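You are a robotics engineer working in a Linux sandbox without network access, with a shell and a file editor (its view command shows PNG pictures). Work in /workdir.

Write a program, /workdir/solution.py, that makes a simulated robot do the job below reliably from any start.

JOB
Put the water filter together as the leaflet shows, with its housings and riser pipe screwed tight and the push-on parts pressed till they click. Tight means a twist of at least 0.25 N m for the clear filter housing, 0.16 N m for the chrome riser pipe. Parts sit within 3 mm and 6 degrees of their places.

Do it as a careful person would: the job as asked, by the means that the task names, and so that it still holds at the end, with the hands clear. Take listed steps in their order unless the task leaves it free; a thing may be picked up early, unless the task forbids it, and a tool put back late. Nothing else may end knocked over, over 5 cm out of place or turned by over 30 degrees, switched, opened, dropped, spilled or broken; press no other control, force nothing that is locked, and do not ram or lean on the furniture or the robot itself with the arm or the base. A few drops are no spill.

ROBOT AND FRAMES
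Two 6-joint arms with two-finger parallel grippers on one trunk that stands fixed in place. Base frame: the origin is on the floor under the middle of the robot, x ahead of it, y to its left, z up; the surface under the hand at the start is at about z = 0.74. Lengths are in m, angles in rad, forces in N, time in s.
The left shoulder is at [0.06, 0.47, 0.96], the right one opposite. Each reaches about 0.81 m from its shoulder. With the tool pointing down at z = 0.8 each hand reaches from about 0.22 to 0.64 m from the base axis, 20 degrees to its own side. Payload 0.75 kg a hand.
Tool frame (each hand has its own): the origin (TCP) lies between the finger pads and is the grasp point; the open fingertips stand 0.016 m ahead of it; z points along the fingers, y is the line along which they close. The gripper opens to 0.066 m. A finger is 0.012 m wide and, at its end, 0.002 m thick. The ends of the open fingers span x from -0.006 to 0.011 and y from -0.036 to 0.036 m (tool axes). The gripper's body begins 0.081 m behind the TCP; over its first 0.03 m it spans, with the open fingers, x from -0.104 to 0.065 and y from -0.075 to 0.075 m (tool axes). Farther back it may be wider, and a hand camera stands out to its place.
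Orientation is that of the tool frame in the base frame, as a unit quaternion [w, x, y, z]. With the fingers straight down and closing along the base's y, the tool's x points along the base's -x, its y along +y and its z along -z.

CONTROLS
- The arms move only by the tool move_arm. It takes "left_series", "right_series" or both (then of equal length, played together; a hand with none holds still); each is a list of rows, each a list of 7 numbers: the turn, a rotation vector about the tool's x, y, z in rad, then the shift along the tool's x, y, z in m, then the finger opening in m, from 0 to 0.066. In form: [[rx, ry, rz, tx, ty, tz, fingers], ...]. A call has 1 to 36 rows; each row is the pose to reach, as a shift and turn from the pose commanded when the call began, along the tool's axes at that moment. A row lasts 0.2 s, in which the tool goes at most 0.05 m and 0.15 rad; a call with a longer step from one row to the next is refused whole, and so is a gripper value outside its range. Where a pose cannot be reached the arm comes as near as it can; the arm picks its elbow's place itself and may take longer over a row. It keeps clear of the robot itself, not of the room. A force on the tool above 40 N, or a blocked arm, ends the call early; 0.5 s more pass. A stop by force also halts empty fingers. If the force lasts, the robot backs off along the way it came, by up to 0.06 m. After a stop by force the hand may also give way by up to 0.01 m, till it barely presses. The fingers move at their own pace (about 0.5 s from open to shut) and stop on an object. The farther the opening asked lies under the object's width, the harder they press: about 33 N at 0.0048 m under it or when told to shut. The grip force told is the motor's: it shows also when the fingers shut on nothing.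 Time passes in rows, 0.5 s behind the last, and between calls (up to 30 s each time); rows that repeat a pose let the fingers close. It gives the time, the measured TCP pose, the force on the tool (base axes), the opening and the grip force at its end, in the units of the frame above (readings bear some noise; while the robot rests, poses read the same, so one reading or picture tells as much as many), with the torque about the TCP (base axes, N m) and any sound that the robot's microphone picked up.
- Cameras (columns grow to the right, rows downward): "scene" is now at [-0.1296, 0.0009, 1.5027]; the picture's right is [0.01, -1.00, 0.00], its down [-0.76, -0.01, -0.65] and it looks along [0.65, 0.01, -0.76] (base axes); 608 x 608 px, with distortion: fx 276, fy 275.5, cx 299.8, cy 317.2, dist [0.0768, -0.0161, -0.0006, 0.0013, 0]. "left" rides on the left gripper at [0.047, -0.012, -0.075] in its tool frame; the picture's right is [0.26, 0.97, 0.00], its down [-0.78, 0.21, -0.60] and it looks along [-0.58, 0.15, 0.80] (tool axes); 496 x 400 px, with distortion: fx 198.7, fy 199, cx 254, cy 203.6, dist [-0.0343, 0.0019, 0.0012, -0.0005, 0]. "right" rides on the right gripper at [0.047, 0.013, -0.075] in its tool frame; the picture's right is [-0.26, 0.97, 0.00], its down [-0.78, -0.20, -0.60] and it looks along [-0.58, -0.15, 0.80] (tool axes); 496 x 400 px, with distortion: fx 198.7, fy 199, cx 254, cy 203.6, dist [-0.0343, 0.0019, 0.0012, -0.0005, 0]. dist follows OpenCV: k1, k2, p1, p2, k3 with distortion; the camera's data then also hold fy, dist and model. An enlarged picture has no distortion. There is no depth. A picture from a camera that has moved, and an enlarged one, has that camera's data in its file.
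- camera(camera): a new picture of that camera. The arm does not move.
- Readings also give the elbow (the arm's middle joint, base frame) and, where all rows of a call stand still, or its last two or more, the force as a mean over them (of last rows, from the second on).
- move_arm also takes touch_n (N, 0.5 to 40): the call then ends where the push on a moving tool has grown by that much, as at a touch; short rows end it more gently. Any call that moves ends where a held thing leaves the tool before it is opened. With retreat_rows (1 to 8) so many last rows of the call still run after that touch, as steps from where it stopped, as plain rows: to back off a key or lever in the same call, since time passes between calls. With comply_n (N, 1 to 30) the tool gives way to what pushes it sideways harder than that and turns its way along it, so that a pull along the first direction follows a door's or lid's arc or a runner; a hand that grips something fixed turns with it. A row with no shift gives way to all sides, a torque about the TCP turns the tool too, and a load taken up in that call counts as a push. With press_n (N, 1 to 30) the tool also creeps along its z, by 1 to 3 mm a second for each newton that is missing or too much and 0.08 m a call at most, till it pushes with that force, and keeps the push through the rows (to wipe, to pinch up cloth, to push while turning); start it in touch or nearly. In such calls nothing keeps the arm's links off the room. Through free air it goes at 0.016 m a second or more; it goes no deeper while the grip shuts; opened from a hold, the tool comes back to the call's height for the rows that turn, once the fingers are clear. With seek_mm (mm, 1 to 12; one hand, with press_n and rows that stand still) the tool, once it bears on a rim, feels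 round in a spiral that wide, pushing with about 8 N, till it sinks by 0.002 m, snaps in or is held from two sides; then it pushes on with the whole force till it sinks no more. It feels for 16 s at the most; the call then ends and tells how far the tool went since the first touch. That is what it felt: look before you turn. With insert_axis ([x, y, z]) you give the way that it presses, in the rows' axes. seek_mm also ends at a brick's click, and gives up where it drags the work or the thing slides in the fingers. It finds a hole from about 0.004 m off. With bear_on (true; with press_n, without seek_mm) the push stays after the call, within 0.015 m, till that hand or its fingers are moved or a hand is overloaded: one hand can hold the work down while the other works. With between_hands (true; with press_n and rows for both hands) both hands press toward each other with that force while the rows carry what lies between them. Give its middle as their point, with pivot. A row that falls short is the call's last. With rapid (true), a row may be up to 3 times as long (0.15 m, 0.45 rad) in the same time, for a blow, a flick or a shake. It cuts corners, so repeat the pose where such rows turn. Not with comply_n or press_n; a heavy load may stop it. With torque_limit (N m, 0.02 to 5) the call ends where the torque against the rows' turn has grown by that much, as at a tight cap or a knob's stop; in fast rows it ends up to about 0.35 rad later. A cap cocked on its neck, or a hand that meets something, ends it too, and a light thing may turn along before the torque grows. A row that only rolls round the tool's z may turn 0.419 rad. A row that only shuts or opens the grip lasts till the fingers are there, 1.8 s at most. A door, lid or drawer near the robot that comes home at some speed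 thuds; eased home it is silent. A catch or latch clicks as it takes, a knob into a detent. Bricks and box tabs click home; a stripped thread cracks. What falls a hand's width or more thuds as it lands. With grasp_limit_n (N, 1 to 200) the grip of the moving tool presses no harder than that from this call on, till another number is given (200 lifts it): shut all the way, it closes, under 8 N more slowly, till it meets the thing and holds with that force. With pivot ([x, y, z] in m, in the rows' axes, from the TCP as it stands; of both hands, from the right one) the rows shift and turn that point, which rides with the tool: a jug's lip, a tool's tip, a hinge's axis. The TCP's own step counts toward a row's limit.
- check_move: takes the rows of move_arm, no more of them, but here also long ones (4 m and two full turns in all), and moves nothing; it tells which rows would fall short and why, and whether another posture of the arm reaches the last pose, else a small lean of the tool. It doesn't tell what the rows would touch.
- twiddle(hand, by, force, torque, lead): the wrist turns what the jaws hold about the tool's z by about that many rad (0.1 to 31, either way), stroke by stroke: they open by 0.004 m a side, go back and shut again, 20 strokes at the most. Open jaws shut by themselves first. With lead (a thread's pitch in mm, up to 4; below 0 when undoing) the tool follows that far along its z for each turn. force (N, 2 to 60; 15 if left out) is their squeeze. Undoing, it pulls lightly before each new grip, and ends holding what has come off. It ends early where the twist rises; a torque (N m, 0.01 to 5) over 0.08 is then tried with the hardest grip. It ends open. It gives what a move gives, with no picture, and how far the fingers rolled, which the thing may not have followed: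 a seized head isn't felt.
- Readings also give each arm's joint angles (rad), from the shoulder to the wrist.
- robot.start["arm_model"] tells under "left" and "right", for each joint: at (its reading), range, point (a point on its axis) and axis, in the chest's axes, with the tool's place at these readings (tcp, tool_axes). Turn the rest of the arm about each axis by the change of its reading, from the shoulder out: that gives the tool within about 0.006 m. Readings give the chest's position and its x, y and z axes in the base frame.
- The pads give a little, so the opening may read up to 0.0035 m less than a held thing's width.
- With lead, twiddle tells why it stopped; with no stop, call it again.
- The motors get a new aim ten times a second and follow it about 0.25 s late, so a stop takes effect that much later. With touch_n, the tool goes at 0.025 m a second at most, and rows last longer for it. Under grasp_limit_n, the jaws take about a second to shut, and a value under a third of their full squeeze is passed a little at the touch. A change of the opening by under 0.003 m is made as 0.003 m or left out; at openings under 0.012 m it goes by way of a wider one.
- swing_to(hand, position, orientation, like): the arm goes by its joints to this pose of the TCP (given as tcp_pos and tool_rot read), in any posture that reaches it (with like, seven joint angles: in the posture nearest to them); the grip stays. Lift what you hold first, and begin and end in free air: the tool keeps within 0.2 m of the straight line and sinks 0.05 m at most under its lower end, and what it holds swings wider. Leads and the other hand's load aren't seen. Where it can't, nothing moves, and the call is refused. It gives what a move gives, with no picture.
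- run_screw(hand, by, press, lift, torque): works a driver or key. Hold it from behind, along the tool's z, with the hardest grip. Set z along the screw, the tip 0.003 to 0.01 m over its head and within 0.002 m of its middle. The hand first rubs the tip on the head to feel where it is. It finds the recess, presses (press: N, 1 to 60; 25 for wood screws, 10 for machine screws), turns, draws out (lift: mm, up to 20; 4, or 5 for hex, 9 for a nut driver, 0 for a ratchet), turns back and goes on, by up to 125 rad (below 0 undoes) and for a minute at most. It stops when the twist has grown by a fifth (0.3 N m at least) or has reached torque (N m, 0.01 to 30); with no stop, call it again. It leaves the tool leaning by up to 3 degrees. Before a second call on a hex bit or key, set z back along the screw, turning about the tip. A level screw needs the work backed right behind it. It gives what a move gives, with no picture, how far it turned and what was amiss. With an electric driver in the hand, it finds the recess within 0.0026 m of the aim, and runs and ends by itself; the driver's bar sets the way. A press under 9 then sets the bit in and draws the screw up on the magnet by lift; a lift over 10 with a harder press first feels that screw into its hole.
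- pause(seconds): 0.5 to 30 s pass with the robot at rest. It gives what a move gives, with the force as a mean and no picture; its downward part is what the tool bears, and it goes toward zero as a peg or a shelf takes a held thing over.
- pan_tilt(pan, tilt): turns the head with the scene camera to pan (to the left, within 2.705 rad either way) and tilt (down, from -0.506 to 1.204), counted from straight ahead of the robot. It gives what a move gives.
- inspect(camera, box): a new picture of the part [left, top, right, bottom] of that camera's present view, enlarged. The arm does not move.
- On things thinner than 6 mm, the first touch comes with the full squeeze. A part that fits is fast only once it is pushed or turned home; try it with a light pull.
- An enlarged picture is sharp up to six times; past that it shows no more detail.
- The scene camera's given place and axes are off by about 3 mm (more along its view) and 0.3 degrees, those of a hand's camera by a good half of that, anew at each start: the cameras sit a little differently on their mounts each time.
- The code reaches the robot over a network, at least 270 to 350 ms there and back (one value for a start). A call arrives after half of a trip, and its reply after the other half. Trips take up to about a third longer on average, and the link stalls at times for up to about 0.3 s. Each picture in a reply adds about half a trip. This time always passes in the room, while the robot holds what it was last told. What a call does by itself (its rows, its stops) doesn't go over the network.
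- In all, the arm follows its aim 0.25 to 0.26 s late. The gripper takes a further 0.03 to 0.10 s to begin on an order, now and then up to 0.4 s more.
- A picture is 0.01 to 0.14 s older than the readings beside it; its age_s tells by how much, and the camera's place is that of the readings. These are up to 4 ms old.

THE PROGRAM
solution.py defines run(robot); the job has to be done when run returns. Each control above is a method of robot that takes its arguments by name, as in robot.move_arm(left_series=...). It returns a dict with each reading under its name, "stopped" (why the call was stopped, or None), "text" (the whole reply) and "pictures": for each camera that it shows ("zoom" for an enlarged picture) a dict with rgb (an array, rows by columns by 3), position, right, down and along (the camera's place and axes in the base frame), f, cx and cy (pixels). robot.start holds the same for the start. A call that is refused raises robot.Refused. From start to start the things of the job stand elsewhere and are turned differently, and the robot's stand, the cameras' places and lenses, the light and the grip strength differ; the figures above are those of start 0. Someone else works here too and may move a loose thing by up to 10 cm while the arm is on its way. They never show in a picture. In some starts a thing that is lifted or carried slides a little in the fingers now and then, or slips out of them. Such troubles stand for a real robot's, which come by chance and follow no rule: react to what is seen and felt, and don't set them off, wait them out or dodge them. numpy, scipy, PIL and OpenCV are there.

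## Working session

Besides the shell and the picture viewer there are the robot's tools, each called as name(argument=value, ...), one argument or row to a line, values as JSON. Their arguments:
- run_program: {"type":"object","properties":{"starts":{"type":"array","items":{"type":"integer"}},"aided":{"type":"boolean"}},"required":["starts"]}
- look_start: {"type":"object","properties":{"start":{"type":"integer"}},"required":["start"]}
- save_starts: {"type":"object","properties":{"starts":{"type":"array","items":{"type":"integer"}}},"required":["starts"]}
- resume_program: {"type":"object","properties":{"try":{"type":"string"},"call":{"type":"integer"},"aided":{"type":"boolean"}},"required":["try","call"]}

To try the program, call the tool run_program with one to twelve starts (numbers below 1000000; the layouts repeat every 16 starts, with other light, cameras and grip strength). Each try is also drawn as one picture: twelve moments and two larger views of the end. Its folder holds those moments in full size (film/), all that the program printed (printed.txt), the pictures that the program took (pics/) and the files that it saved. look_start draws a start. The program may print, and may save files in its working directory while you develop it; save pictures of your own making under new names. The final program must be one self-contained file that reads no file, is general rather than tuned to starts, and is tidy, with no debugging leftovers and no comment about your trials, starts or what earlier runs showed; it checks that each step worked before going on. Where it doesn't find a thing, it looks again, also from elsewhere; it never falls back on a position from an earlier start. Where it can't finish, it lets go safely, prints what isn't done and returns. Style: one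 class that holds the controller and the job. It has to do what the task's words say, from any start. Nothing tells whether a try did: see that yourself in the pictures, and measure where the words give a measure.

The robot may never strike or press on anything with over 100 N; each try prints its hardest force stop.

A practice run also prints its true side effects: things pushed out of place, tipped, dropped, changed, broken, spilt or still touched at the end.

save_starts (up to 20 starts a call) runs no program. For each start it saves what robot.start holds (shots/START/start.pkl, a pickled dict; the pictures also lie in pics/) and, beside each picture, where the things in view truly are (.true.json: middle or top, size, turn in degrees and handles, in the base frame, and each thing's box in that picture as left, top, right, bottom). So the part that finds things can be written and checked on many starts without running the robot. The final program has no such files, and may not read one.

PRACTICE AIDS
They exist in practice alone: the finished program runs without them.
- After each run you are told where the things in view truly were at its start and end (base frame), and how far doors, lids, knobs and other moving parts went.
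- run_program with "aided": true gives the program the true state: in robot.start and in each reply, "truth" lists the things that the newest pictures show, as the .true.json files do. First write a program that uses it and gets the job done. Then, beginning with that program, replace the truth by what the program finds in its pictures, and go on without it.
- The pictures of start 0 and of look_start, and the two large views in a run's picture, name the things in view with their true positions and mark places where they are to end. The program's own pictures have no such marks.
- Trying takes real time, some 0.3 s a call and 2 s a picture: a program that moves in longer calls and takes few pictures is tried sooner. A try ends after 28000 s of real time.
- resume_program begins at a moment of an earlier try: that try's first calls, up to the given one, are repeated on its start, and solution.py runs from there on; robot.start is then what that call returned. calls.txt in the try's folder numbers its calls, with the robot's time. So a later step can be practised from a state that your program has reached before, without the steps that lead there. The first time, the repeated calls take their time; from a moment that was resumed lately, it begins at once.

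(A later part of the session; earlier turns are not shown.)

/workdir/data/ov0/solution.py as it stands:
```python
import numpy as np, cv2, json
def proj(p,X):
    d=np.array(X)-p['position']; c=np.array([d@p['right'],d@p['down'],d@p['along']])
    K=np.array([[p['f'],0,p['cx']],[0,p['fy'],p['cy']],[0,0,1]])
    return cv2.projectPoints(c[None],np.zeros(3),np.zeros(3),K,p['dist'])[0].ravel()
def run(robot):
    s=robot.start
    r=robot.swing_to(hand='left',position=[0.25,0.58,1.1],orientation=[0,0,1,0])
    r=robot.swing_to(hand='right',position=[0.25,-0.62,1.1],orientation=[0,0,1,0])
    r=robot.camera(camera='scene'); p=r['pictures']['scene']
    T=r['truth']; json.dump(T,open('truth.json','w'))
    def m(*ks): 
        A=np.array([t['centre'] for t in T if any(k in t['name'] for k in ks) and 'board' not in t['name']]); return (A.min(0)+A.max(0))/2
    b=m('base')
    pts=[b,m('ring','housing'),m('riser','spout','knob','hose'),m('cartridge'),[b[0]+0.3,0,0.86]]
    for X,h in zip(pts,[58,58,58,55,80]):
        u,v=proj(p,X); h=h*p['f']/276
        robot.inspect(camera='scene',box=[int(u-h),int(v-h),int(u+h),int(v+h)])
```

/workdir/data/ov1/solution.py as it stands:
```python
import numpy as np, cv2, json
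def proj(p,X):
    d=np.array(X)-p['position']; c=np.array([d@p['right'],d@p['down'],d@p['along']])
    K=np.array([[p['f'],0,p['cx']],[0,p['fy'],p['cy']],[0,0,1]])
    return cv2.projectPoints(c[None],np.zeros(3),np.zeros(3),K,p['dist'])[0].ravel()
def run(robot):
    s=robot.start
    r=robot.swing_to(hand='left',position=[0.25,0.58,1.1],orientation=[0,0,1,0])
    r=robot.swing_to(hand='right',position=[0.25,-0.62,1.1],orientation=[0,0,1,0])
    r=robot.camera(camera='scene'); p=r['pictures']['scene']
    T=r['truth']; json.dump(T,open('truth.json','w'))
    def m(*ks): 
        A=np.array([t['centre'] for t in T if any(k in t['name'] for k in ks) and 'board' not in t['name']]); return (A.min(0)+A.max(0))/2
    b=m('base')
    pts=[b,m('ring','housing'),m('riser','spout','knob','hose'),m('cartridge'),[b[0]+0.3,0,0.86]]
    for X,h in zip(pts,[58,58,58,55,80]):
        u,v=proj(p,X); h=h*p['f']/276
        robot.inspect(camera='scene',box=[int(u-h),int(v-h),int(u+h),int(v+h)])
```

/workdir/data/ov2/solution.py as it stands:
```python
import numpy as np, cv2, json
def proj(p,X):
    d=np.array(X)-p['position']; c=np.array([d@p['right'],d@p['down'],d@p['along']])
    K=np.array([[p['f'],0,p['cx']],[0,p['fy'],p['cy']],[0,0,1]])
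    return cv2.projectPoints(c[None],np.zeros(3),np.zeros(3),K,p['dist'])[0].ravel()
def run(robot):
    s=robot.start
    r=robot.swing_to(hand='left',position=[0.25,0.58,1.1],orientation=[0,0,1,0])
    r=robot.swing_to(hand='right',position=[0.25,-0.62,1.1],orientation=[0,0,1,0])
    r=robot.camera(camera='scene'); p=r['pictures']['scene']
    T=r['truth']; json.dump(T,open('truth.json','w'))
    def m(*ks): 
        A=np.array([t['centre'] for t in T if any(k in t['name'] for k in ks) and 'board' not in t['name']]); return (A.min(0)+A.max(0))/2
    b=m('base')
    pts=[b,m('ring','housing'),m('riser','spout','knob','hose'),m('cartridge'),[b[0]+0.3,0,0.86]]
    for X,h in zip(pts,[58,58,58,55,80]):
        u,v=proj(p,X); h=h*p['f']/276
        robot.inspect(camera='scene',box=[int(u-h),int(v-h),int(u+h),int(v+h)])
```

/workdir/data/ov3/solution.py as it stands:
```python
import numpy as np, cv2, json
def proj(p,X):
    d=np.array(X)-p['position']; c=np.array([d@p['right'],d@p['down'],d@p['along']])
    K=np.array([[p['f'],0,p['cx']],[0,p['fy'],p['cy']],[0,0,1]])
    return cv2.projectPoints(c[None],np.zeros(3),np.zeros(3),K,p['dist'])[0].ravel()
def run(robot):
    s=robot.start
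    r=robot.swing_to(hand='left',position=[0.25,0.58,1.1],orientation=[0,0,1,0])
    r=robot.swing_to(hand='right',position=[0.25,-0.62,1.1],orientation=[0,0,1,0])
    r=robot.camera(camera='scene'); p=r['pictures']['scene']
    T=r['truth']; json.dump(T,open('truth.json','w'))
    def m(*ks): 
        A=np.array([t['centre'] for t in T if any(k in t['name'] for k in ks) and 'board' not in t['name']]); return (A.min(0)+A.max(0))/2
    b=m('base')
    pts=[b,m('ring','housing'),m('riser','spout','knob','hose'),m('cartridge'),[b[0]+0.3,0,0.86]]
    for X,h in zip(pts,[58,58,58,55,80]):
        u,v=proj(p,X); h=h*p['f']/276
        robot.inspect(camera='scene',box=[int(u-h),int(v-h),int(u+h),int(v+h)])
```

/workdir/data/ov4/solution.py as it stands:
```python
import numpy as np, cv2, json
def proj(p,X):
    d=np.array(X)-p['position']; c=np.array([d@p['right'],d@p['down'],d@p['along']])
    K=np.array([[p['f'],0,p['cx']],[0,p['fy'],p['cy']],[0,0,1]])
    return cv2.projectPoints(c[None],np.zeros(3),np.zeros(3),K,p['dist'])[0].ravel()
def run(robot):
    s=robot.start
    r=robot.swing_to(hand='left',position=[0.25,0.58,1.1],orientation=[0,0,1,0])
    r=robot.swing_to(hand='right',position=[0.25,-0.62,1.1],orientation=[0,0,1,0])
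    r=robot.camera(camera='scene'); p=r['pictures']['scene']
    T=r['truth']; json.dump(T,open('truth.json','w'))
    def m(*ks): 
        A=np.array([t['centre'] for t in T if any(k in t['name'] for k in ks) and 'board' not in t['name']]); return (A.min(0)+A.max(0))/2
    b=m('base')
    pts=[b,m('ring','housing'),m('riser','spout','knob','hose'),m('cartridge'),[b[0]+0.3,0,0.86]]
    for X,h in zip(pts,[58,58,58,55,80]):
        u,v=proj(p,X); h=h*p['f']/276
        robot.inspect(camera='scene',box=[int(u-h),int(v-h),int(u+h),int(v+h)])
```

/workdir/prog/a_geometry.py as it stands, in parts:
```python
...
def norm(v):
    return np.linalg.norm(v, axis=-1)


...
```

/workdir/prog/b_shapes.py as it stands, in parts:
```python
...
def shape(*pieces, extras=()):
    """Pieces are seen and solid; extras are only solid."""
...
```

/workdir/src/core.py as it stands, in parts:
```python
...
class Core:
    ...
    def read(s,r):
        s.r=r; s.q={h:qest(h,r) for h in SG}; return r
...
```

```bash
cd /workdir && python - <<'EOF'
import ast,re,collections
src=open('solution.py').read(); t=ast.parse(src)
names=[]
for n in ast.walk(t):
    if isinstance(n,ast.FunctionDef): names.append(n.name)
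for n in t.body:
    if isinstance(n,ast.Assign):
        for x in ast.walk(n.targets[0]):
            if isinstance(x,ast.Name): names.append(x.id)
    if isinstance(n,(ast.Import,ast.ImportFrom)): names+= [a.asname or a.name for a in n.names]
c=collections.Counter(re.findall(r'\w+',src))
print('unused', [n for n in names if c[n]<2])
for f in ast.walk(t):
    if isinstance(f,ast.FunctionDef):
        st={x.id for x in ast.walk(f) if isinstance(x,ast.Name) and isinstance(x.ctx,ast.Store)}|{a.arg for a in f.args.args}
        ld={x.id for x in ast.walk(f) if isinstance(x,ast.Name) and isinstance(x.ctx,ast.Load)}
        if st-ld-{'_'}: print(f.name, st-ld-{'_'})
EOF
tail -5 solution.py
```

```text
unused ['__init__']
        print("Not fitted: " + ", ".join(undone) + "." if undone else "The water filter is assembled.")


def run(robot):
    FilterJob(robot).run()
```

run_program(
  starts=[107,108,109,110,111,112,113,114,115,122],
)

```text
start 107: the program ran to its end; ended at 2017 s after 1030 calls; force stops 0; side effects: none; picture: runs/063_start107/film.png
truly, at the start (base frame, m): white filter base middle [0.475, 0.081, 0.764], turned -134.0 degrees; red seal ring middle [0.37, 0.479, 0.757], turned 88.0 degrees; white sediment cartridge middle [0.522, -0.191, 0.788], turned 70.0 degrees; red seal ring middle [0.368, 0.401, 0.757], turned 88.0 degrees; black carbon cartridge middle [0.52, -0.305, 0.788], turned -75.0 degrees; red seal ring middle [0.365, 0.323, 0.757], turned 87.0 degrees; green mineral cartridge middle [0.676, -0.268, 0.78], turned 105.0 degrees; clear filter housing middle [0.5, 0.475, 0.793], turned 88.0 degrees; clear filter housing middle [0.498, 0.397, 0.793], turned 88.0 degrees; clear filter housing middle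 [0.445, 0.339, 0.774], turned 137.0 degrees; chrome riser pipe middle [0.35, -0.314, 0.759], turned -174.0 degrees; chrome swivel spout middle [0.345, -0.22, 0.757], turned -35.0 degrees; blue tap knob middle [0.444, -0.241, 0.756], turned -41.0 degrees; orange hose connector middle [0.533, -0.355, 0.76], turned -9.0 degrees; green housing board middle [0.438, 0.399, 0.747], turned -92.0 degrees; beige cartridge board middle [0.439, -0.242, 0.751], turned -87.0 degrees
truly, at the end (base frame, m): white filter base middle [0.473, 0.081, 0.764], turned -134.0 degrees; red seal ring middle [0.419, 0.024, 0.772], turned -1.0 degrees; white sediment cartridge middle [0.528, 0.137, 0.81], turned 72.0 degrees; red seal ring middle [0.473, 0.081, 0.772], turned -2.0 degrees; black carbon cartridge middle [0.473, 0.082, 0.81], turned -118.0 degrees; red seal ring middle [0.527, 0.137, 0.772], turned 13.0 degrees; green mineral cartridge middle [0.419, 0.025, 0.81], turned 107.0 degrees; clear filter housing middle [0.527, 0.137, 0.819], turned -21.0 degrees; clear filter housing middle [0.419, 0.025, 0.819], turned -20.0 degrees; clear filter housing middle [0.473, 0.081, 0.819], turned 12.0 degrees; chrome riser pipe middle [0.377, -0.018, 0.814], turned -103.0 degrees; chrome swivel spout middle [0.36, -0.001, 0.865], turned -135.0 degrees; blue tap knob middle [0.377, -0.018, 0.882], turned -43.0 degrees; orange hose connector middle [0.567, 0.179, 0.794], turned 88.0 degrees; green housing board middle [0.438, 0.399, 0.747], turned -92.0 degrees
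The water filter is assembled.

start 108: the program ran to its end; ended at 2453 s after 1332 calls; force stops 0; side effects: none; picture: runs/063_start108/film.png
truly, at the start (base frame, m): white filter base middle [0.476, -0.03, 0.764], turned 163.0 degrees; red seal ring middle [0.35, 0.333, 0.757], turned 100.0 degrees; white sediment cartridge middle [0.692, -0.312, 0.78], turned -151.0 degrees; red seal ring middle [0.364, 0.256, 0.757], turned 100.0 degrees; black carbon cartridge middle [0.541, -0.25, 0.788], turned 48.0 degrees; red seal ring middle [0.378, 0.179, 0.757], turned 100.0 degrees; green mineral cartridge middle [0.648, -0.245, 0.78], turned 109.0 degrees; clear filter housing middle [0.478, 0.355, 0.793], turned 100.0 degrees; clear filter housing middle [0.492, 0.279, 0.793], turned 100.0 degrees; clear filter housing middle [0.471, 0.2, 0.774], turned 150.0 degrees; chrome riser pipe middle [0.316, -0.272, 0.759], turned -55.0 degrees; chrome swivel spout middle [0.46, -0.366, 0.757], turned 81.0 degrees; blue tap knob middle [0.37, -0.215, 0.756], turned -42.0 degrees; orange hose connector middle [0.457, -0.427, 0.76], turned -57.0 degrees; green housing board middle [0.433, 0.268, 0.747], turned -80.0 degrees; beige cartridge board middle [0.415, -0.31, 0.751], turned -87.0 degrees
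truly, at the end (base frame, m): white filter base middle [0.474, -0.033, 0.764], turned 163.0 degrees; red seal ring middle [0.549, -0.056, 0.772], turned 14.0 degrees; white sediment cartridge middle [0.549, -0.056, 0.81], turned -126.0 degrees; red seal ring middle [0.399, -0.01, 0.772], turned 6.0 degrees; black carbon cartridge middle [0.474, -0.033, 0.81], turned 90.0 degrees; red seal ring middle [0.474, -0.033, 0.772], turned 65.0 degrees; green mineral cartridge middle [0.4, -0.01, 0.81], turned 90.0 degrees; clear filter housing middle [0.474, -0.033, 0.819], turned 152.0 degrees; clear filter housing middle [0.4, -0.01, 0.819], turned -11.0 degrees; clear filter housing middle [0.549, -0.056, 0.819], turned -47.0 degrees; chrome riser pipe middle [0.342, 0.008, 0.814], turned 143.0 degrees; chrome swivel spout middle [0.349, 0.031, 0.865], turned 163.0 degrees; blue tap knob middle [0.342, 0.008, 0.882], turned -46.0 degrees
Trying again: the connector isn't where it was.
Trying again: the riser can't be made out in the fingers.
Trying again: the base isn't where it was.
The water filter is assembled.

start 109: the program ran to its end; ended at 1969 s after 1054 calls; force stops 0; side effects: none; picture: runs/063_start109/film.png
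truly, at the start (base frame, m): white filter base middle [0.437, 0.008, 0.764], turned 147.0 degrees; red seal ring middle [0.365, 0.362, 0.757], turned 95.0 degrees; white sediment cartridge middle [0.741, -0.303, 0.78], turned -41.0 degrees; red seal ring middle [0.371, 0.284, 0.757], turned 95.0 degrees; black carbon cartridge middle [0.522, -0.293, 0.788], turned 120.0 degrees; red seal ring middle [0.377, 0.206, 0.757], turned 95.0 degrees; green mineral cartridge middle [0.561, -0.211, 0.788], turned -80.0 degrees; clear filter housing middle [0.471, 0.369, 0.774], turned -46.0 degrees; clear filter housing middle [0.5, 0.294, 0.793], turned 95.0 degrees; clear filter housing middle [0.507, 0.217, 0.793], turned 95.0 degrees; chrome riser pipe middle [0.553, -0.387, 0.759], turned -41.0 degrees; chrome swivel spout middle [0.417, -0.347, 0.757], turned 138.0 degrees; blue tap knob middle [0.391, -0.215, 0.756], turned -137.0 degrees; orange hose connector middle [0.332, -0.145, 0.749], turned 103.0 degrees; green housing board middle [0.441, 0.289, 0.747], turned -85.0 degrees; beige cartridge board middle [0.437, -0.279, 0.751], turned -90.0 degrees
truly, at the end (base frame, m): white filter base middle [0.431, 0.013, 0.764], turned 146.0 degrees; red seal ring middle [0.43, 0.013, 0.772], turned 13.0 degrees; white sediment cartridge middle [0.496, -0.03, 0.81], turned 63.0 degrees; red seal ring middle [0.367, 0.055, 0.772], turned -69.0 degrees; black carbon cartridge middle [0.431, 0.013, 0.81], turned 71.0 degrees; red seal ring middle [0.496, -0.031, 0.772], turned 15.0 degrees; green mineral cartridge middle [0.367, 0.056, 0.81], turned -68.0 degrees; clear filter housing middle [0.366, 0.056, 0.819], turned 71.0 degrees; clear filter housing middle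 [0.431, 0.013, 0.819], turned -20.0 degrees; clear filter housing middle [0.496, -0.03, 0.819], turned -48.0 degrees; chrome riser pipe middle [0.316, 0.09, 0.814], turned -154.0 degrees; chrome swivel spout middle [0.33, 0.11, 0.865], turned 145.0 degrees; blue tap knob middle [0.316, 0.09, 0.882], turned 175.0 degrees; orange hose connector middle [0.544, -0.062, 0.794], turned -46.0 degrees
The water filter is assembled.

start 110: the program ran to its end; ended at 2024 s after 1142 calls; force stops 0; side effects: none; picture: runs/063_start110/film.png
truly, at the start (base frame, m): white filter base middle [0.441, -0.03, 0.764], turned 170.0 degrees; red seal ring middle [0.331, 0.45, 0.757], turned 79.0 degrees; white sediment cartridge middle [0.562, -0.151, 0.78], turned -37.0 degrees; red seal ring middle [0.317, 0.373, 0.757], turned 79.0 degrees; black carbon cartridge middle [0.585, -0.208, 0.78], turned 54.0 degrees; red seal ring middle [0.303, 0.297, 0.757], turned 79.0 degrees; green mineral cartridge middle [0.513, -0.274, 0.788], turned 108.0 degrees; clear filter housing middle [0.418, 0.416, 0.774], turned -123.0 degrees; clear filter housing middle [0.445, 0.35, 0.793], turned 79.0 degrees; clear filter housing middle [0.431, 0.273, 0.793], turned 79.0 degrees; chrome riser pipe middle [0.43, -0.269, 0.759], turned -32.0 degrees; chrome swivel spout middle [0.435, -0.352, 0.757], turned 174.0 degrees; blue tap knob middle [0.423, -0.399, 0.756], turned -81.0 degrees; orange hose connector middle [0.318, -0.291, 0.757], turned 44.0 degrees; beige cartridge board middle [0.388, -0.309, 0.751], turned -90.0 degrees; green housing board middle [0.386, 0.361, 0.747], turned -101.0 degrees
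truly, at the end (base frame, m): white filter base middle [0.441, -0.008, 0.764], turned 161.0 degrees; red seal ring middle [0.515, -0.033, 0.772], turned -33.0 degrees; white sediment cartridge middle [0.514, -0.033, 0.81], turned 3.0 degrees; red seal ring middle [0.441, -0.008, 0.772], turned -46.0 degrees; black carbon cartridge middle [0.441, -0.007, 0.81], turned 65.0 degrees; red seal ring middle [0.368, 0.018, 0.772], turned -152.0 degrees; green mineral cartridge middle [0.368, 0.018, 0.81], turned 119.0 degrees; clear filter housing middle [0.367, 0.018, 0.819], turned -107.0 degrees; clear filter housing middle [0.515, -0.033, 0.819], turned 148.0 degrees; clear filter housing middle [0.441, -0.008, 0.819], turned -35.0 degrees; chrome riser pipe middle [0.311, 0.037, 0.814], turned 156.0 degrees; chrome swivel spout middle [0.319, 0.06, 0.865], turned 161.0 degrees; blue tap knob middle [0.311, 0.037, 0.882], turned -101.0 degrees; orange hose connector middle [0.57, -0.052, 0.794], turned -111.0 degrees; green housing board middle [0.386, 0.361, 0.747], turned -101.0 degrees
The water filter is assembled.

start 111: the program ran to its end; ended at 2118 s after 1108 calls; force stops 0; side effects: none; picture: runs/063_start111/film.png
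truly, at the start (base frame, m): white filter base middle [0.454, 0.082, 0.764], turned 76.0 degrees; red seal ring middle [0.375, 0.463, 0.757], turned 90.0 degrees; white sediment cartridge middle [0.622, -0.123, 0.78], turned -87.0 degrees; red seal ring middle [0.375, 0.385, 0.757], turned 90.0 degrees; black carbon cartridge middle [0.536, -0.289, 0.788], turned 83.0 degrees; red seal ring middle [0.375, 0.307, 0.757], turned 90.0 degrees; green mineral cartridge middle [0.723, -0.222, 0.78], turned -40.0 degrees; clear filter housing middle [0.505, 0.463, 0.793], turned 90.0 degrees; clear filter housing middle [0.466, 0.389, 0.774], turned 57.0 degrees; clear filter housing middle [0.505, 0.307, 0.793], turned 90.0 degrees; chrome riser pipe middle [0.474, -0.169, 0.759], turned -131.0 degrees; chrome swivel spout middle [0.323, -0.32, 0.758], turned 86.0 degrees; blue tap knob middle [0.38, -0.259, 0.756], turned 56.0 degrees; orange hose connector middle [0.437, -0.287, 0.757], turned 143.0 degrees; beige cartridge board middle [0.43, -0.23, 0.751], turned -94.0 degrees; green housing board middle [0.445, 0.385, 0.747], turned -90.0 degrees
truly, at the end (base frame, m): white filter base middle [0.453, 0.083, 0.764], turned 76.0 degrees; red seal ring middle [0.472, 0.159, 0.772], turned -13.0 degrees; white sediment cartridge middle [0.434, 0.008, 0.81], turned -7.0 degrees; red seal ring middle [0.453, 0.082, 0.772], turned -2.0 degrees; black carbon cartridge middle [0.453, 0.083, 0.81], turned 82.0 degrees; red seal ring middle [0.434, 0.008, 0.772], turned 44.0 degrees; green mineral cartridge middle [0.471, 0.159, 0.81], turned 33.0 degrees; clear filter housing middle [0.471, 0.159, 0.819], turned 164.0 degrees; clear filter housing middle [0.453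, 0.083, 0.819], turned 146.0 degrees; clear filter housing middle [0.434, 0.007, 0.819], turned 3.0 degrees; chrome riser pipe middle [0.486, 0.217, 0.814], turned -47.0 degrees; chrome swivel spout middle [0.509, 0.211, 0.865], turned 75.0 degrees; blue tap knob middle [0.486, 0.217, 0.882], turned -20.0 degrees; orange hose connector middle [0.42, -0.049, 0.794], turned -83.0 degrees
Trying again: the housing isn't found.
The water filter is assembled.

start 112: the program ran to its end; ended at 1985 s after 1065 calls; force stops 0; side effects: none; picture: runs/063_start112/film.png
truly, at the start (base frame, m): white filter base middle [0.436, 0.074, 0.764], turned -168.0 degrees; red seal ring middle [0.362, 0.417, 0.757], turned 101.0 degrees; white sediment cartridge middle [0.511, -0.276, 0.788], turned 48.0 degrees; red seal ring middle [0.377, 0.34, 0.757], turned 101.0 degrees; black carbon cartridge middle [0.573, -0.324, 0.788], turned 89.0 degrees; red seal ring middle [0.391, 0.264, 0.757], turned 101.0 degrees; green mineral cartridge middle [0.632, -0.122, 0.78], turned 44.0 degrees; clear filter housing middle [0.457, 0.421, 0.774], turned -16.0 degrees; clear filter housing middle [0.505, 0.364, 0.793], turned 101.0 degrees; clear filter housing middle [0.481, 0.295, 0.774], turned 90.0 degrees; chrome riser pipe middle [0.441, -0.253, 0.759], turned -98.0 degrees; chrome swivel spout middle [0.387, -0.354, 0.757], turned -108.0 degrees; blue tap knob middle [0.47, -0.336, 0.756], turned 129.0 degrees; orange hose connector middle [0.49, -0.22, 0.757], turned 30.0 degrees; green housing board middle [0.446, 0.353, 0.747], turned -79.0 degrees; beige cartridge board middle [0.445, -0.275, 0.751], turned -90.0 degrees
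truly, at the end (base frame, m): white filter base middle [0.435, 0.076, 0.764], turned -167.0 degrees; red seal ring middle [0.359, 0.058, 0.772], turned -80.0 degrees; white sediment cartridge middle [0.511, 0.093, 0.81], turned 166.0 degrees; red seal ring middle [0.434, 0.076, 0.772], turned -33.0 degrees; black carbon cartridge middle [0.435, 0.075, 0.81], turned 58.0 degrees; red seal ring middle [0.511, 0.093, 0.772], turned 28.0 degrees; green mineral cartridge middle [0.359, 0.058, 0.81], turned 23.0 degrees; clear filter housing middle [0.435, 0.076, 0.819], turned 40.0 degrees; clear filter housing middle [0.511, 0.094, 0.819], turned 34.0 degrees; clear filter housing middle [0.359, 0.058, 0.819], turned -139.0 degrees; chrome riser pipe middle [0.301, 0.044, 0.814], turned -89.0 degrees; chrome swivel spout middle [0.295, 0.068, 0.865], turned -166.0 degrees; blue tap knob middle [0.301, 0.044, 0.882], turned 160.0 degrees
The water filter is assembled.

start 113: the program ran to its end; ended at 1982 s after 1033 calls; force stops 0; side effects: none; picture: runs/063_start113/film.png
truly, at the start (base frame, m): white filter base middle [0.467, -0.016, 0.764], turned -135.0 degrees; red seal ring middle [0.321, 0.396, 0.757], turned 83.0 degrees; white sediment cartridge middle [0.503, -0.252, 0.788], turned 8.0 degrees; red seal ring middle [0.312, 0.318, 0.757], turned 83.0 degrees; black carbon cartridge middle [0.521, -0.413, 0.788], turned 126.0 degrees; red seal ring middle [0.303, 0.241, 0.757], turned 83.0 degrees; green mineral cartridge middle [0.568, -0.279, 0.78], turned 73.0 degrees; clear filter housing middle [0.45, 0.381, 0.793], turned 83.0 degrees; clear filter housing middle [0.441, 0.303, 0.793], turned 83.0 degrees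; clear filter housing middle [0.432, 0.226, 0.793], turned 83.0 degrees; chrome riser pipe middle [0.281, -0.374, 0.759], turned 74.0 degrees; chrome swivel spout middle [0.316, -0.474, 0.749], turned 27.0 degrees; blue tap knob middle [0.442, -0.231, 0.756], turned -51.0 degrees; orange hose connector middle [0.426, -0.477, 0.749], turned 134.0 degrees; green housing board middle [0.382, 0.31, 0.747], turned -97.0 degrees; beige cartridge board middle [0.399, -0.324, 0.751], turned -91.0 degrees
truly, at the end (base frame, m): white filter base middle [0.461, -0.011, 0.764], turned -132.0 degrees; red seal ring middle [0.46, -0.011, 0.772], turned -24.0 degrees; white sediment cartridge middle [0.513, 0.047, 0.81], turned 115.0 degrees; red seal ring middle [0.514, 0.047, 0.772], turned -5.0 degrees; black carbon cartridge middle [0.461, -0.01, 0.81], turned 113.0 degrees; red seal ring middle [0.409, -0.069, 0.772], turned 40.0 degrees; green mineral cartridge middle [0.409, -0.069, 0.81], turned -13.0 degrees; clear filter housing middle [0.409, -0.068, 0.819], turned 117.0 degrees; clear filter housing middle [0.461, -0.011, 0.819], turned 156.0 degrees; clear filter housing middle [0.513, 0.047, 0.819], turned -10.0 degrees; chrome riser pipe middle [0.369, -0.113, 0.814], turned -46.0 degrees; chrome swivel spout middle [0.351, -0.097, 0.865], turned -132.0 degrees; blue tap knob middle [0.369, -0.113, 0.882], turned -137.0 degrees; orange hose connector middle [0.552, 0.09, 0.794], turned -120.0 degrees
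The water filter is assembled.

start 114: the program ran to its end; ended at 2632 s after 1435 calls; force stops 0; side effects: none; picture: runs/063_start114/film.png
truly, at the start (base frame, m): white filter base middle [0.521, -0.017, 0.764], turned -5.0 degrees; red seal ring middle [0.426, 0.35, 0.757], turned 85.0 degrees; white sediment cartridge middle [0.563, -0.3, 0.788], turned -119.0 degrees; red seal ring middle [0.419, 0.273, 0.757], turned 85.0 degrees; black carbon cartridge middle [0.611, -0.398, 0.788], turned 16.0 degrees; red seal ring middle [0.412, 0.195, 0.757], turned 85.0 degrees; green mineral cartridge middle [0.672, -0.162, 0.78], turned 89.0 degrees; clear filter housing middle [0.555, 0.338, 0.793], turned 85.0 degrees; clear filter housing middle [0.548, 0.261, 0.793], turned 85.0 degrees; clear filter housing middle [0.501, 0.203, 0.774], turned 35.0 degrees; chrome riser pipe middle [0.516, -0.36, 0.759], turned -17.0 degrees; chrome swivel spout middle [0.334, -0.276, 0.754], turned 158.0 degrees; blue tap knob middle [0.434, -0.231, 0.756], turned 99.0 degrees; orange hose connector middle [0.374, -0.242, 0.757], turned -100.0 degrees; beige cartridge board middle [0.495, -0.325, 0.751], turned -90.0 degrees; green housing board middle [0.488, 0.266, 0.747], turned -95.0 degrees
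truly, at the end (base frame, m): white filter base middle [0.497, -0.039, 0.764], turned -42.0 degrees; white sediment cartridge middle [0.439, 0.013, 0.81], turned -101.0 degrees; red seal ring middle [0.439, 0.014, 0.772], turned 45.0 degrees; black carbon cartridge middle [0.497, -0.039, 0.81], turned 20.0 degrees; red seal ring middle [0.498, -0.04, 0.772], turned 36.0 degrees; green mineral cartridge middle [0.555, -0.091, 0.81], turned 153.0 degrees; clear filter housing middle [0.497, -0.039, 0.819], turned 113.0 degrees; clear filter housing middle [0.439, 0.013, 0.819], turned 21.0 degrees; clear filter housing middle [0.555, -0.091, 0.819], turned -130.0 degrees; chrome riser pipe middle [0.6, -0.131, 0.814], turned -114.0 degrees; chrome swivel spout middle [0.584, -0.15, 0.865], turned -40.0 degrees; blue tap knob middle [0.6, -0.131, 0.882], turned 13.0 degrees; orange hose connector middle [0.395, 0.051, 0.794], turned 15.0 degrees
Trying again: the spout isn't where it was.
The water filter is assembled.

start 115: the program ran to its end; ended at 2434 s after 1311 calls; force stops 0; side effects: none; picture: runs/063_start115/film.png
truly, at the start (base frame, m): white filter base middle [0.57, -0.076, 0.764], turned 25.0 degrees; red seal ring middle [0.496, 0.364, 0.757], turned 78.0 degrees; white sediment cartridge middle [0.674, -0.414, 0.788], turned -72.0 degrees; red seal ring middle [0.479, 0.287, 0.757], turned 78.0 degrees; black carbon cartridge middle [0.811, -0.38, 0.78], turned -66.0 degrees; red seal ring middle [0.463, 0.211, 0.757], turned 78.0 degrees; green mineral cartridge middle [0.665, -0.345, 0.788], turned 172.0 degrees; clear filter housing middle [0.608, 0.352, 0.776], turned -76.0 degrees; clear filter housing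 middle [0.606, 0.26, 0.793], turned 78.0 degrees; clear filter housing middle [0.565, 0.195, 0.774], turned 15.0 degrees; chrome riser pipe middle [0.51, -0.252, 0.759], turned 135.0 degrees; chrome swivel spout middle [0.431, -0.435, 0.758], turned -137.0 degrees; blue tap knob middle [0.48, -0.32, 0.756], turned 158.0 degrees; orange hose connector middle [0.605, -0.361, 0.757], turned 47.0 degrees; green housing board middle [0.548, 0.272, 0.747], turned -102.0 degrees; beige cartridge board middle [0.555, -0.332, 0.751], turned -90.0 degrees
truly, at the end (base frame, m): white filter base middle [0.508, -0.005, 0.764], turned 58.0 degrees; red seal ring middle [0.549, 0.061, 0.772], turned 40.0 degrees; white sediment cartridge middle [0.467, -0.072, 0.81], turned -21.0 degrees; red seal ring middle [0.509, -0.005, 0.772], turned 116.0 degrees; black carbon cartridge middle [0.509, -0.005, 0.81], turned -53.0 degrees; red seal ring middle [0.468, -0.072, 0.772], turned 24.0 degrees; green mineral cartridge middle [0.55, 0.061, 0.81], turned -83.0 degrees; clear filter housing middle [0.467, -0.071, 0.819], turned 148.0 degrees; clear filter housing middle [0.549, 0.061, 0.819], turned 101.0 degrees; clear filter housing middle [0.508, -0.005, 0.819], turned 151.0 degrees; chrome riser pipe middle [0.581, 0.112, 0.814], turned 110.0 degrees; chrome swivel spout middle [0.602, 0.1, 0.865], turned 58.0 degrees; blue tap knob middle [0.581, 0.112, 0.882], turned 94.0 degrees; orange hose connector middle [0.437, -0.121, 0.794], turned -160.0 degrees
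Trying again: the housing isn't in the fingers.
The water filter is assembled.

start 122: the program ran to its end; ended at 2198 s after 1181 calls; force stops 0; side effects: none; picture: runs/063_start122/film.png
truly, at the start (base frame, m): white filter base middle [0.462, 0.039, 0.764], turned 23.0 degrees; red seal ring middle [0.361, 0.455, 0.757], turned 91.0 degrees; white sediment cartridge middle [0.646, -0.173, 0.78], turned 114.0 degrees; red seal ring middle [0.362, 0.377, 0.757], turned 91.0 degrees; black carbon cartridge middle [0.534, -0.128, 0.78], turned -10.0 degrees; red seal ring middle [0.364, 0.299, 0.757], turned 91.0 degrees; green mineral cartridge middle [0.54, -0.208, 0.788], turned 108.0 degrees; clear filter housing middle [0.451, 0.451, 0.774], turned -179.0 degrees; clear filter housing middle [0.462, 0.379, 0.774], turned 163.0 degrees; clear filter housing middle [0.494, 0.301, 0.793], turned 91.0 degrees; chrome riser pipe middle [0.316, -0.314, 0.759], turned -11.0 degrees; chrome swivel spout middle [0.318, -0.409, 0.757], turned -39.0 degrees; blue tap knob middle [0.392, -0.339, 0.756], turned -38.0 degrees; orange hose connector middle [0.319, -0.196, 0.76], turned -174.0 degrees; beige cartridge board middle [0.422, -0.311, 0.751], turned -89.0 degrees; green housing board middle [0.432, 0.378, 0.747], turned -89.0 degrees
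truly, at the end (base frame, m): white filter base middle [0.444, 0.077, 0.764], turned 40.0 degrees; red seal ring middle [0.385, 0.027, 0.772], turned 108.0 degrees; white sediment cartridge middle [0.384, 0.028, 0.81], turned 94.0 degrees; red seal ring middle [0.444, 0.077, 0.772], turned 116.0 degrees; black carbon cartridge middle [0.445, 0.078, 0.81], turned 29.0 degrees; red seal ring middle [0.505, 0.126, 0.772], turned 133.0 degrees; green mineral cartridge middle [0.504, 0.127, 0.81], turned 106.0 degrees; clear filter housing middle [0.444, 0.077, 0.819], turned 139.0 degrees; clear filter housing middle [0.384, 0.027, 0.819], turned -150.0 degrees; clear filter housing middle [0.504, 0.127, 0.819], turned 21.0 degrees; chrome riser pipe middle [0.55, 0.166, 0.814], turned -68.0 degrees; chrome swivel spout middle [0.566, 0.147, 0.865], turned 40.0 degrees; blue tap knob middle [0.55, 0.166, 0.882], turned -62.0 degrees; orange hose connector middle [0.34, -0.01, 0.794], turned -59.0 degrees
The water filter is assembled.
```

```bash
cd /workdir && cmp solution.py bak/solution_063.py && cmp solution.py runs/063_start108/solution.py; cat tmp/conn.py; cat tmp/pv.py; cat tmp/cs.sh; python tmp/conn.py "(('runs/063_start108',(.474,-.033),163),('runs/063_start112',(.435,.076),-167))"
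```

```text
import json,glob,sys,cv2,numpy as np,os
# crops of the last pictures that show the connector's seat
def crops(d,p,n=6):
    out=[]
    fs=sorted(glob.glob(d+'/pics/*.json'),key=lambda f:int(os.path.basename(f).split('_')[0]))
    for f in fs[::-1]:
        c=json.load(open(f)); 
        if 'position' not in c: continue
        v=p-np.array(c['position']); z=v@c['along']
        if z<.03: continue
        u=np.array([v@c['right'],v@c['down']])/z*c['f']+[c['cx'],c['cy']]
        im=cv2.imread(f[:-5]+'.png'); h,w=im.shape[:2]; r=.045*c['f']/z
        if not(r*.3<u[0]<w-r*.3 and r*.3<u[1]<h-r*.3) or r<40: continue
        s=110/r; o=cv2.warpAffine(im,np.array([[s,0,110-s*u[0]],[0,s,110-s*u[1]]]),(220,220))
        cv2.putText(o,os.path.basename(f)[:-9],(2,14),0,.5,(0,0,255),1); out.append(o)
        if len(out)==n: break
    return out
rows=[]
for d,b,y in eval(sys.argv[1]):
    p=np.array([b[0]-.136*np.cos(np.radians(y)),b[1]-.136*np.sin(np.radians(y)),.794])
    o=crops(d,p,12); o+= [np.zeros((220,220,3),np.uint8)]*(12-len(o))
    rows+=[np.hstack(o[i:i+6]) for i in (0,6)]
cv2.imwrite('tmp/conn.png',np.vstack(rows))
import sys,glob,os,cv2,numpy as np
# pv.py run from to : pictures by call number
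run=sys.argv[1]; F=sorted(glob.glob('/workdir/runs/%s/pics/*_zoom.png'%run),key=lambda f:int(os.path.basename(f).split('_')[0]))
Z=dict(zip([int(l.split()[0]) for l in open('/workdir/runs/%s/calls.txt'%run) if 'inspect' in l],F))
want=[n for n in Z if any(int(a.split('-')[0])<=n<=int(a.split('-')[-1]) for a in sys.argv[2:])]
ims=[]
for n in want:
    im=cv2.imread(Z[n]); s=380/max(im.shape[:2]); im=cv2.resize(im,None,fx=s,fy=s,interpolation=cv2.INTER_AREA); c=np.zeros((380,380,3),np.uint8); c[:im.shape[0],:im.shape[1]]=im; cv2.putText(c,str(n),(4,18),0,.6,(0,0,255),2); ims.append(c)
ims+=[np.zeros_like(ims[0])]*(-len(ims)%4)
cv2.imwrite('/workdir/tmp/m.png',np.vstack([np.hstack(ims[i:i+4]) for i in range(0,len(ims),4)]))
awk '{if (NR%100==1) printf "\n%4d ", NR; printf "%s", ($4=="inspect"?"i":($4=="swing_to"?"S":"."))}' /workdir/runs/$1/calls.txt; echo
```

```bash
cd /workdir && cat > tmp/meas63.py <<'EOF'
import numpy as np
D={107:((473,81,-134),dict(ring=[(419,24),(473,81),(527,137)],white=[(528,137)],black=[(473,82)],green=[(419,25)],housing=[(527,137),(419,25),(473,81)],riser=[(377,-18)],knob=[(377,-18)],conn=[(567,179)]),-135),
108:((474,-33,163),dict(ring=[(549,-56),(399,-10),(474,-33)],white=[(549,-56)],black=[(474,-33)],green=[(400,-10)],housing=[(474,-33),(400,-10),(549,-56)],riser=[(342,8)],knob=[(342,8)]),163),
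109:((431,13,146),dict(ring=[(430,13),(367,55),(496,-31)],white=[(496,-30)],black=[(431,13)],green=[(367,56)],housing=[(366,56),(431,13),(496,-30)],riser=[(316,90)],knob=[(316,90)],conn=[(544,-62)]),145),
110:((441,-8,161),dict(ring=[(515,-33),(441,-8),(368,18)],white=[(514,-33)],black=[(441,-7)],green=[(368,18)],housing=[(367,18),(515,-33),(441,-8)],riser=[(311,37)],knob=[(311,37)],conn=[(570,-52)]),161),
111:((453,83,76),dict(ring=[(472,159),(453,82),(434,8)],white=[(434,8)],black=[(453,83)],green=[(471,159)],housing=[(471,159),(453,83),(434,7)],riser=[(486,217)],knob=[(486,217)],conn=[(420,-49)]),75),
112:((435,76,-167),dict(ring=[(359,58),(434,76),(511,93)],white=[(511,93)],black=[(435,75)],green=[(359,58)],housing=[(435,76),(511,94),(359,58)],riser=[(301,44)],knob=[(301,44)]),-166),
113:((461,-11,-132),dict(ring=[(460,-11),(514,47),(409,-69)],white=[(513,47)],black=[(461,-10)],green=[(409,-69)],housing=[(409,-68),(461,-11),(513,47)],riser=[(369,-113)],knob=[(369,-113)],conn=[(552,90)]),-132),
114:((497,-39,-42),dict(ring=[(439,14),(498,-40)],white=[(439,13)],black=[(497,-39)],green=[(555,-91)],housing=[(497,-39),(439,13),(555,-91)],riser=[(600,-131)],knob=[(600,-131)],conn=[(395,51)]),-40),
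115:((508,-5,58),dict(ring=[(549,61),(509,-5),(468,-72)],white=[(467,-72)],black=[(509,-5)],green=[(550,61)],housing=[(467,-71),(549,61),(508,-5)],riser=[(581,112)],knob=[(581,112)],conn=[(437,-121)]),58),
122:((444,77,40),dict(ring=[(385,27),(444,77),(505,126)],white=[(384,28)],black=[(445,78)],green=[(504,127)],housing=[(444,77),(384,27),(504,127)],riser=[(550,166)],knob=[(550,166)],conn=[(340,-10)]),40)}
X=dict(ring=(-78,0,78),housing=(-78,0,78),white=(-78,),black=(0,),green=(78,),riser=(138,),knob=(138,),conn=(-136,))
for s,((x,y,a),P,sp) in D.items():
    u=np.array([np.cos(np.radians(a)),np.sin(np.radians(a))])
    e={k:max(min(np.linalg.norm(np.array(p)-[x,y]-u*t) for t in X[k]) for p in v) for k,v in P.items()}
    print(s,'worst offset %.1f mm (%s)'%(max(e.values()),max(e,key=e.get)),'spout turn',sp-a)
EOF
python tmp/meas63.py; for s in 107 108 109 110 111 112 113 114 115 122; do echo -n "$s: "; grep -ci "thud\|crack" runs/063_start$s/calls.txt; done; head -3 runs/063_start108/calls.txt | cut -c1-300
```

```text
107 worst offset 1.0 mm (black) spout turn -1
108 worst offset 0.7 mm (riser) spout turn 0
109 worst offset 1.7 mm (ring) spout turn -1
110 worst offset 1.0 mm (black) spout turn 0
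111 worst offset 1.0 mm (ring) spout turn -1
112 worst offset 1.1 mm (riser) spout turn 1
113 worst offset 1.0 mm (ring) spout turn 0
114 worst offset 1.4 mm (ring) spout turn 2
115 worst offset 1.6 mm (ring) spout turn 0
122 worst offset 1.7 mm (ring) spout turn 0
107: 0
108: 0
109: 0
110: 0
111: 0
112: 0
113: 0
114: 0
115: 0
122: 0
1 0.9 s swing_to
2 2.0 s swing_to
3 6.0 s move_arm
```

View /workdir/tmp/conn.png

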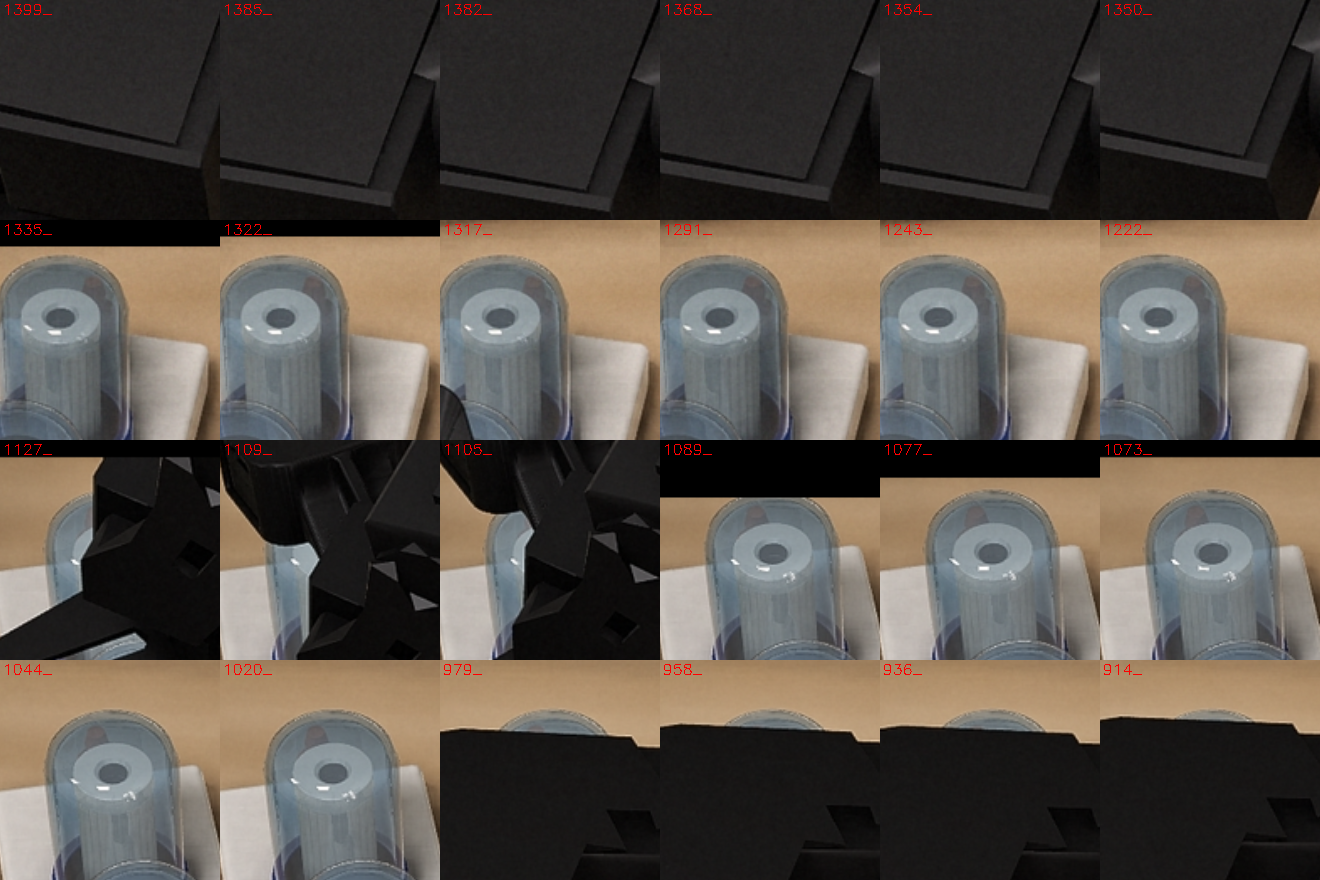

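```bash
cd /workdir && for s in 108 114 115; do echo $s; bash tmp/cs.sh 063_start$s; done
```

```text
108

   1 SS..iiiiiiiii.i.i.i.i.i.i..i.i.i.i.i.iiiiiiiii.ii.i.i.ii.i.i.i.ii.i.iiii.i.ii..........iii..iii.....
 101 ..iii.ii..........iii.iii......iii.ii..........iii..iii......iii.ii..............ii..ii.......ii.ii.
 201 ............iii.iii...........iii.ii..........ii.ii.........ii.ii..........iii.iii.iii.........iii..
 301 ii....................i....................i................ii..........................ii.ii.......
 401 ..iii.iii.iii..........iii.iii.................i....................i....................i..........
 501 ..ii........................i.....ii.ii.........ii.........ii............iii.iii.iii........iii.iii.
 601 ................i....................i....................i....................i....................
 701 i....................i....................i....................i....................i......iii......
 801 ...................i..........iii.ii..iiiiiiiii.iiiii.i.ii...........iii.iii...........iii.iii......
 901 .....iii.ii.............ii..ii........iiii..S.........iiii.........iiii..........ii.ii.i..ii........
1001 iiiiiiiii.ii.............ii.ii..ii.........iiiiiiiiiiiii.i.ii.........iii...iii.......iii..ii.......
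1101 ..........i.....................i....................i....................i.................ii......
1201 .....................i........ii.ii...........iii..iii..........iii.ii.........iii.iii...........iii
1301 ...........iiiiii..........iii..
114

   1 SS..iiiiiiiii.i.i.i.i.i.i..i.i.i.i.i.i.iiiiiiiiiii.iiiiii.ii.i.ii.iiiiii.i.iii....................ii
 101 i..ii..........................i.ii...........iii..iii.......iii.ii.............iii.iii......iii.ii.
 201 ..........iii..S.iii.S.....iii.ii.........iii..iii.iii.......iii.ii..........iii..iii.......iii.ii..
 301 .......iii.iii..........iii.ii...........iii.iii..iiiiii........iii..ii..................i..........
 401 ..........i....................i...........ii................S............ii.ii..........iii...iii.i
 501 ii.......iii.iii..................i......................i....................i....................i
 601 ................iii..........................i.......iii.ii.........ii.........ii..........iii.iii.i
 701 ii...........iii.iii...................i....................i....................i..................
 801 ..i....................i....................i................iii...........................i.....iii
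 901 .ii...........iii..iii............iii.ii...........iii.iii........iii.iii.................i.........
1001 ......S.......i....................i....................i....................i....................i.
1101 ...................i....................i....................i....................i.................
1201 ...i....................i......iii........................i......iii.ii........ii........ii.........
1301 .ii.........ii..iiiiiiiiiiii.i.iiiiii.iiiiii.i.iiiii.iiiiii.iiiiiii.ii..........iii.iii............i
1401 ii.ii.........iii.iii.........iii..
115

   1 SS..iiiiiiiii.i.i.i.i.i.i..i.i.i.i.i.i.iiiiiiiiii.i.iiiiiii.ii.i.i.i.iii.i.ii.....................ii
 101 .ii...........iii..iii......iii.ii...........iii..iii.......iii.ii...........iii...iii......iii.ii..
 201 ........iii...iii.......iii.ii...........iii.iii........iii.ii...........iii..iii...........iii..ii.
 301 .........iiiiiiiii.i.ii...........iii.iii.iii.........iii..ii.................i....................i
 401 ......ii..........................ii.ii..........iii.iii.iii.......iii.ii..................i........
 501 ............iS.....................i.....................iS......................i..................
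 601 .....i.................iii.......................iii.ii........ii.......ii.............iii.iii.iii..
 701 .........iii..ii...................i....................i....................i....................i.
 801 ...............ii.......................i.....ii.ii..........iii..iii...........ii.ii...........ii..
 901 ......ii............iii..iii...........iii.iii..................iS.....................i............
1001 .........i.....................i.....................i.....................i......................i.
1101 .....................iS.......................iii.......................i.....................iii.ii
1201 .........ii..........ii..........ii..iiii...........ii.ii........ii.........ii............ii..ii....
1301 ........ii.
```

```bash
cd /workdir && python tmp/pv.py 063_start108 906-908 910-911 925-926 929-930 939-942 955-958 968-971 982-992 && cp tmp/m.png tmp/m1.png && python tmp/pv.py 063_start108 1001-1065 && cp tmp/m.png tmp/m2.png && python tmp/pv.py 063_start115 298-299 311-312 320-323 && cp tmp/m.png tmp/m3.png; python - <<'EOF'
import cv2
for n in ('m1','m2'):
    im=cv2.imread(f'/workdir/tmp/{n}.png'); t=[im[r:r+380,c:c+380] for r in range(0,im.shape[0],380) for c in range(0,im.shape[1],380)]
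    import numpy as np
    t=[cv2.resize(x,(250,250),interpolation=cv2.INTER_AREA) for x in t]; t+=[0*t[0]]*(-len(t)%7)
    cv2.imwrite(f'/workdir/tmp/{n}.png',np.vstack([np.hstack(t[i:i+7]) for i in range(0,len(t),7)]))
EOF
```

```text
(no output)
```

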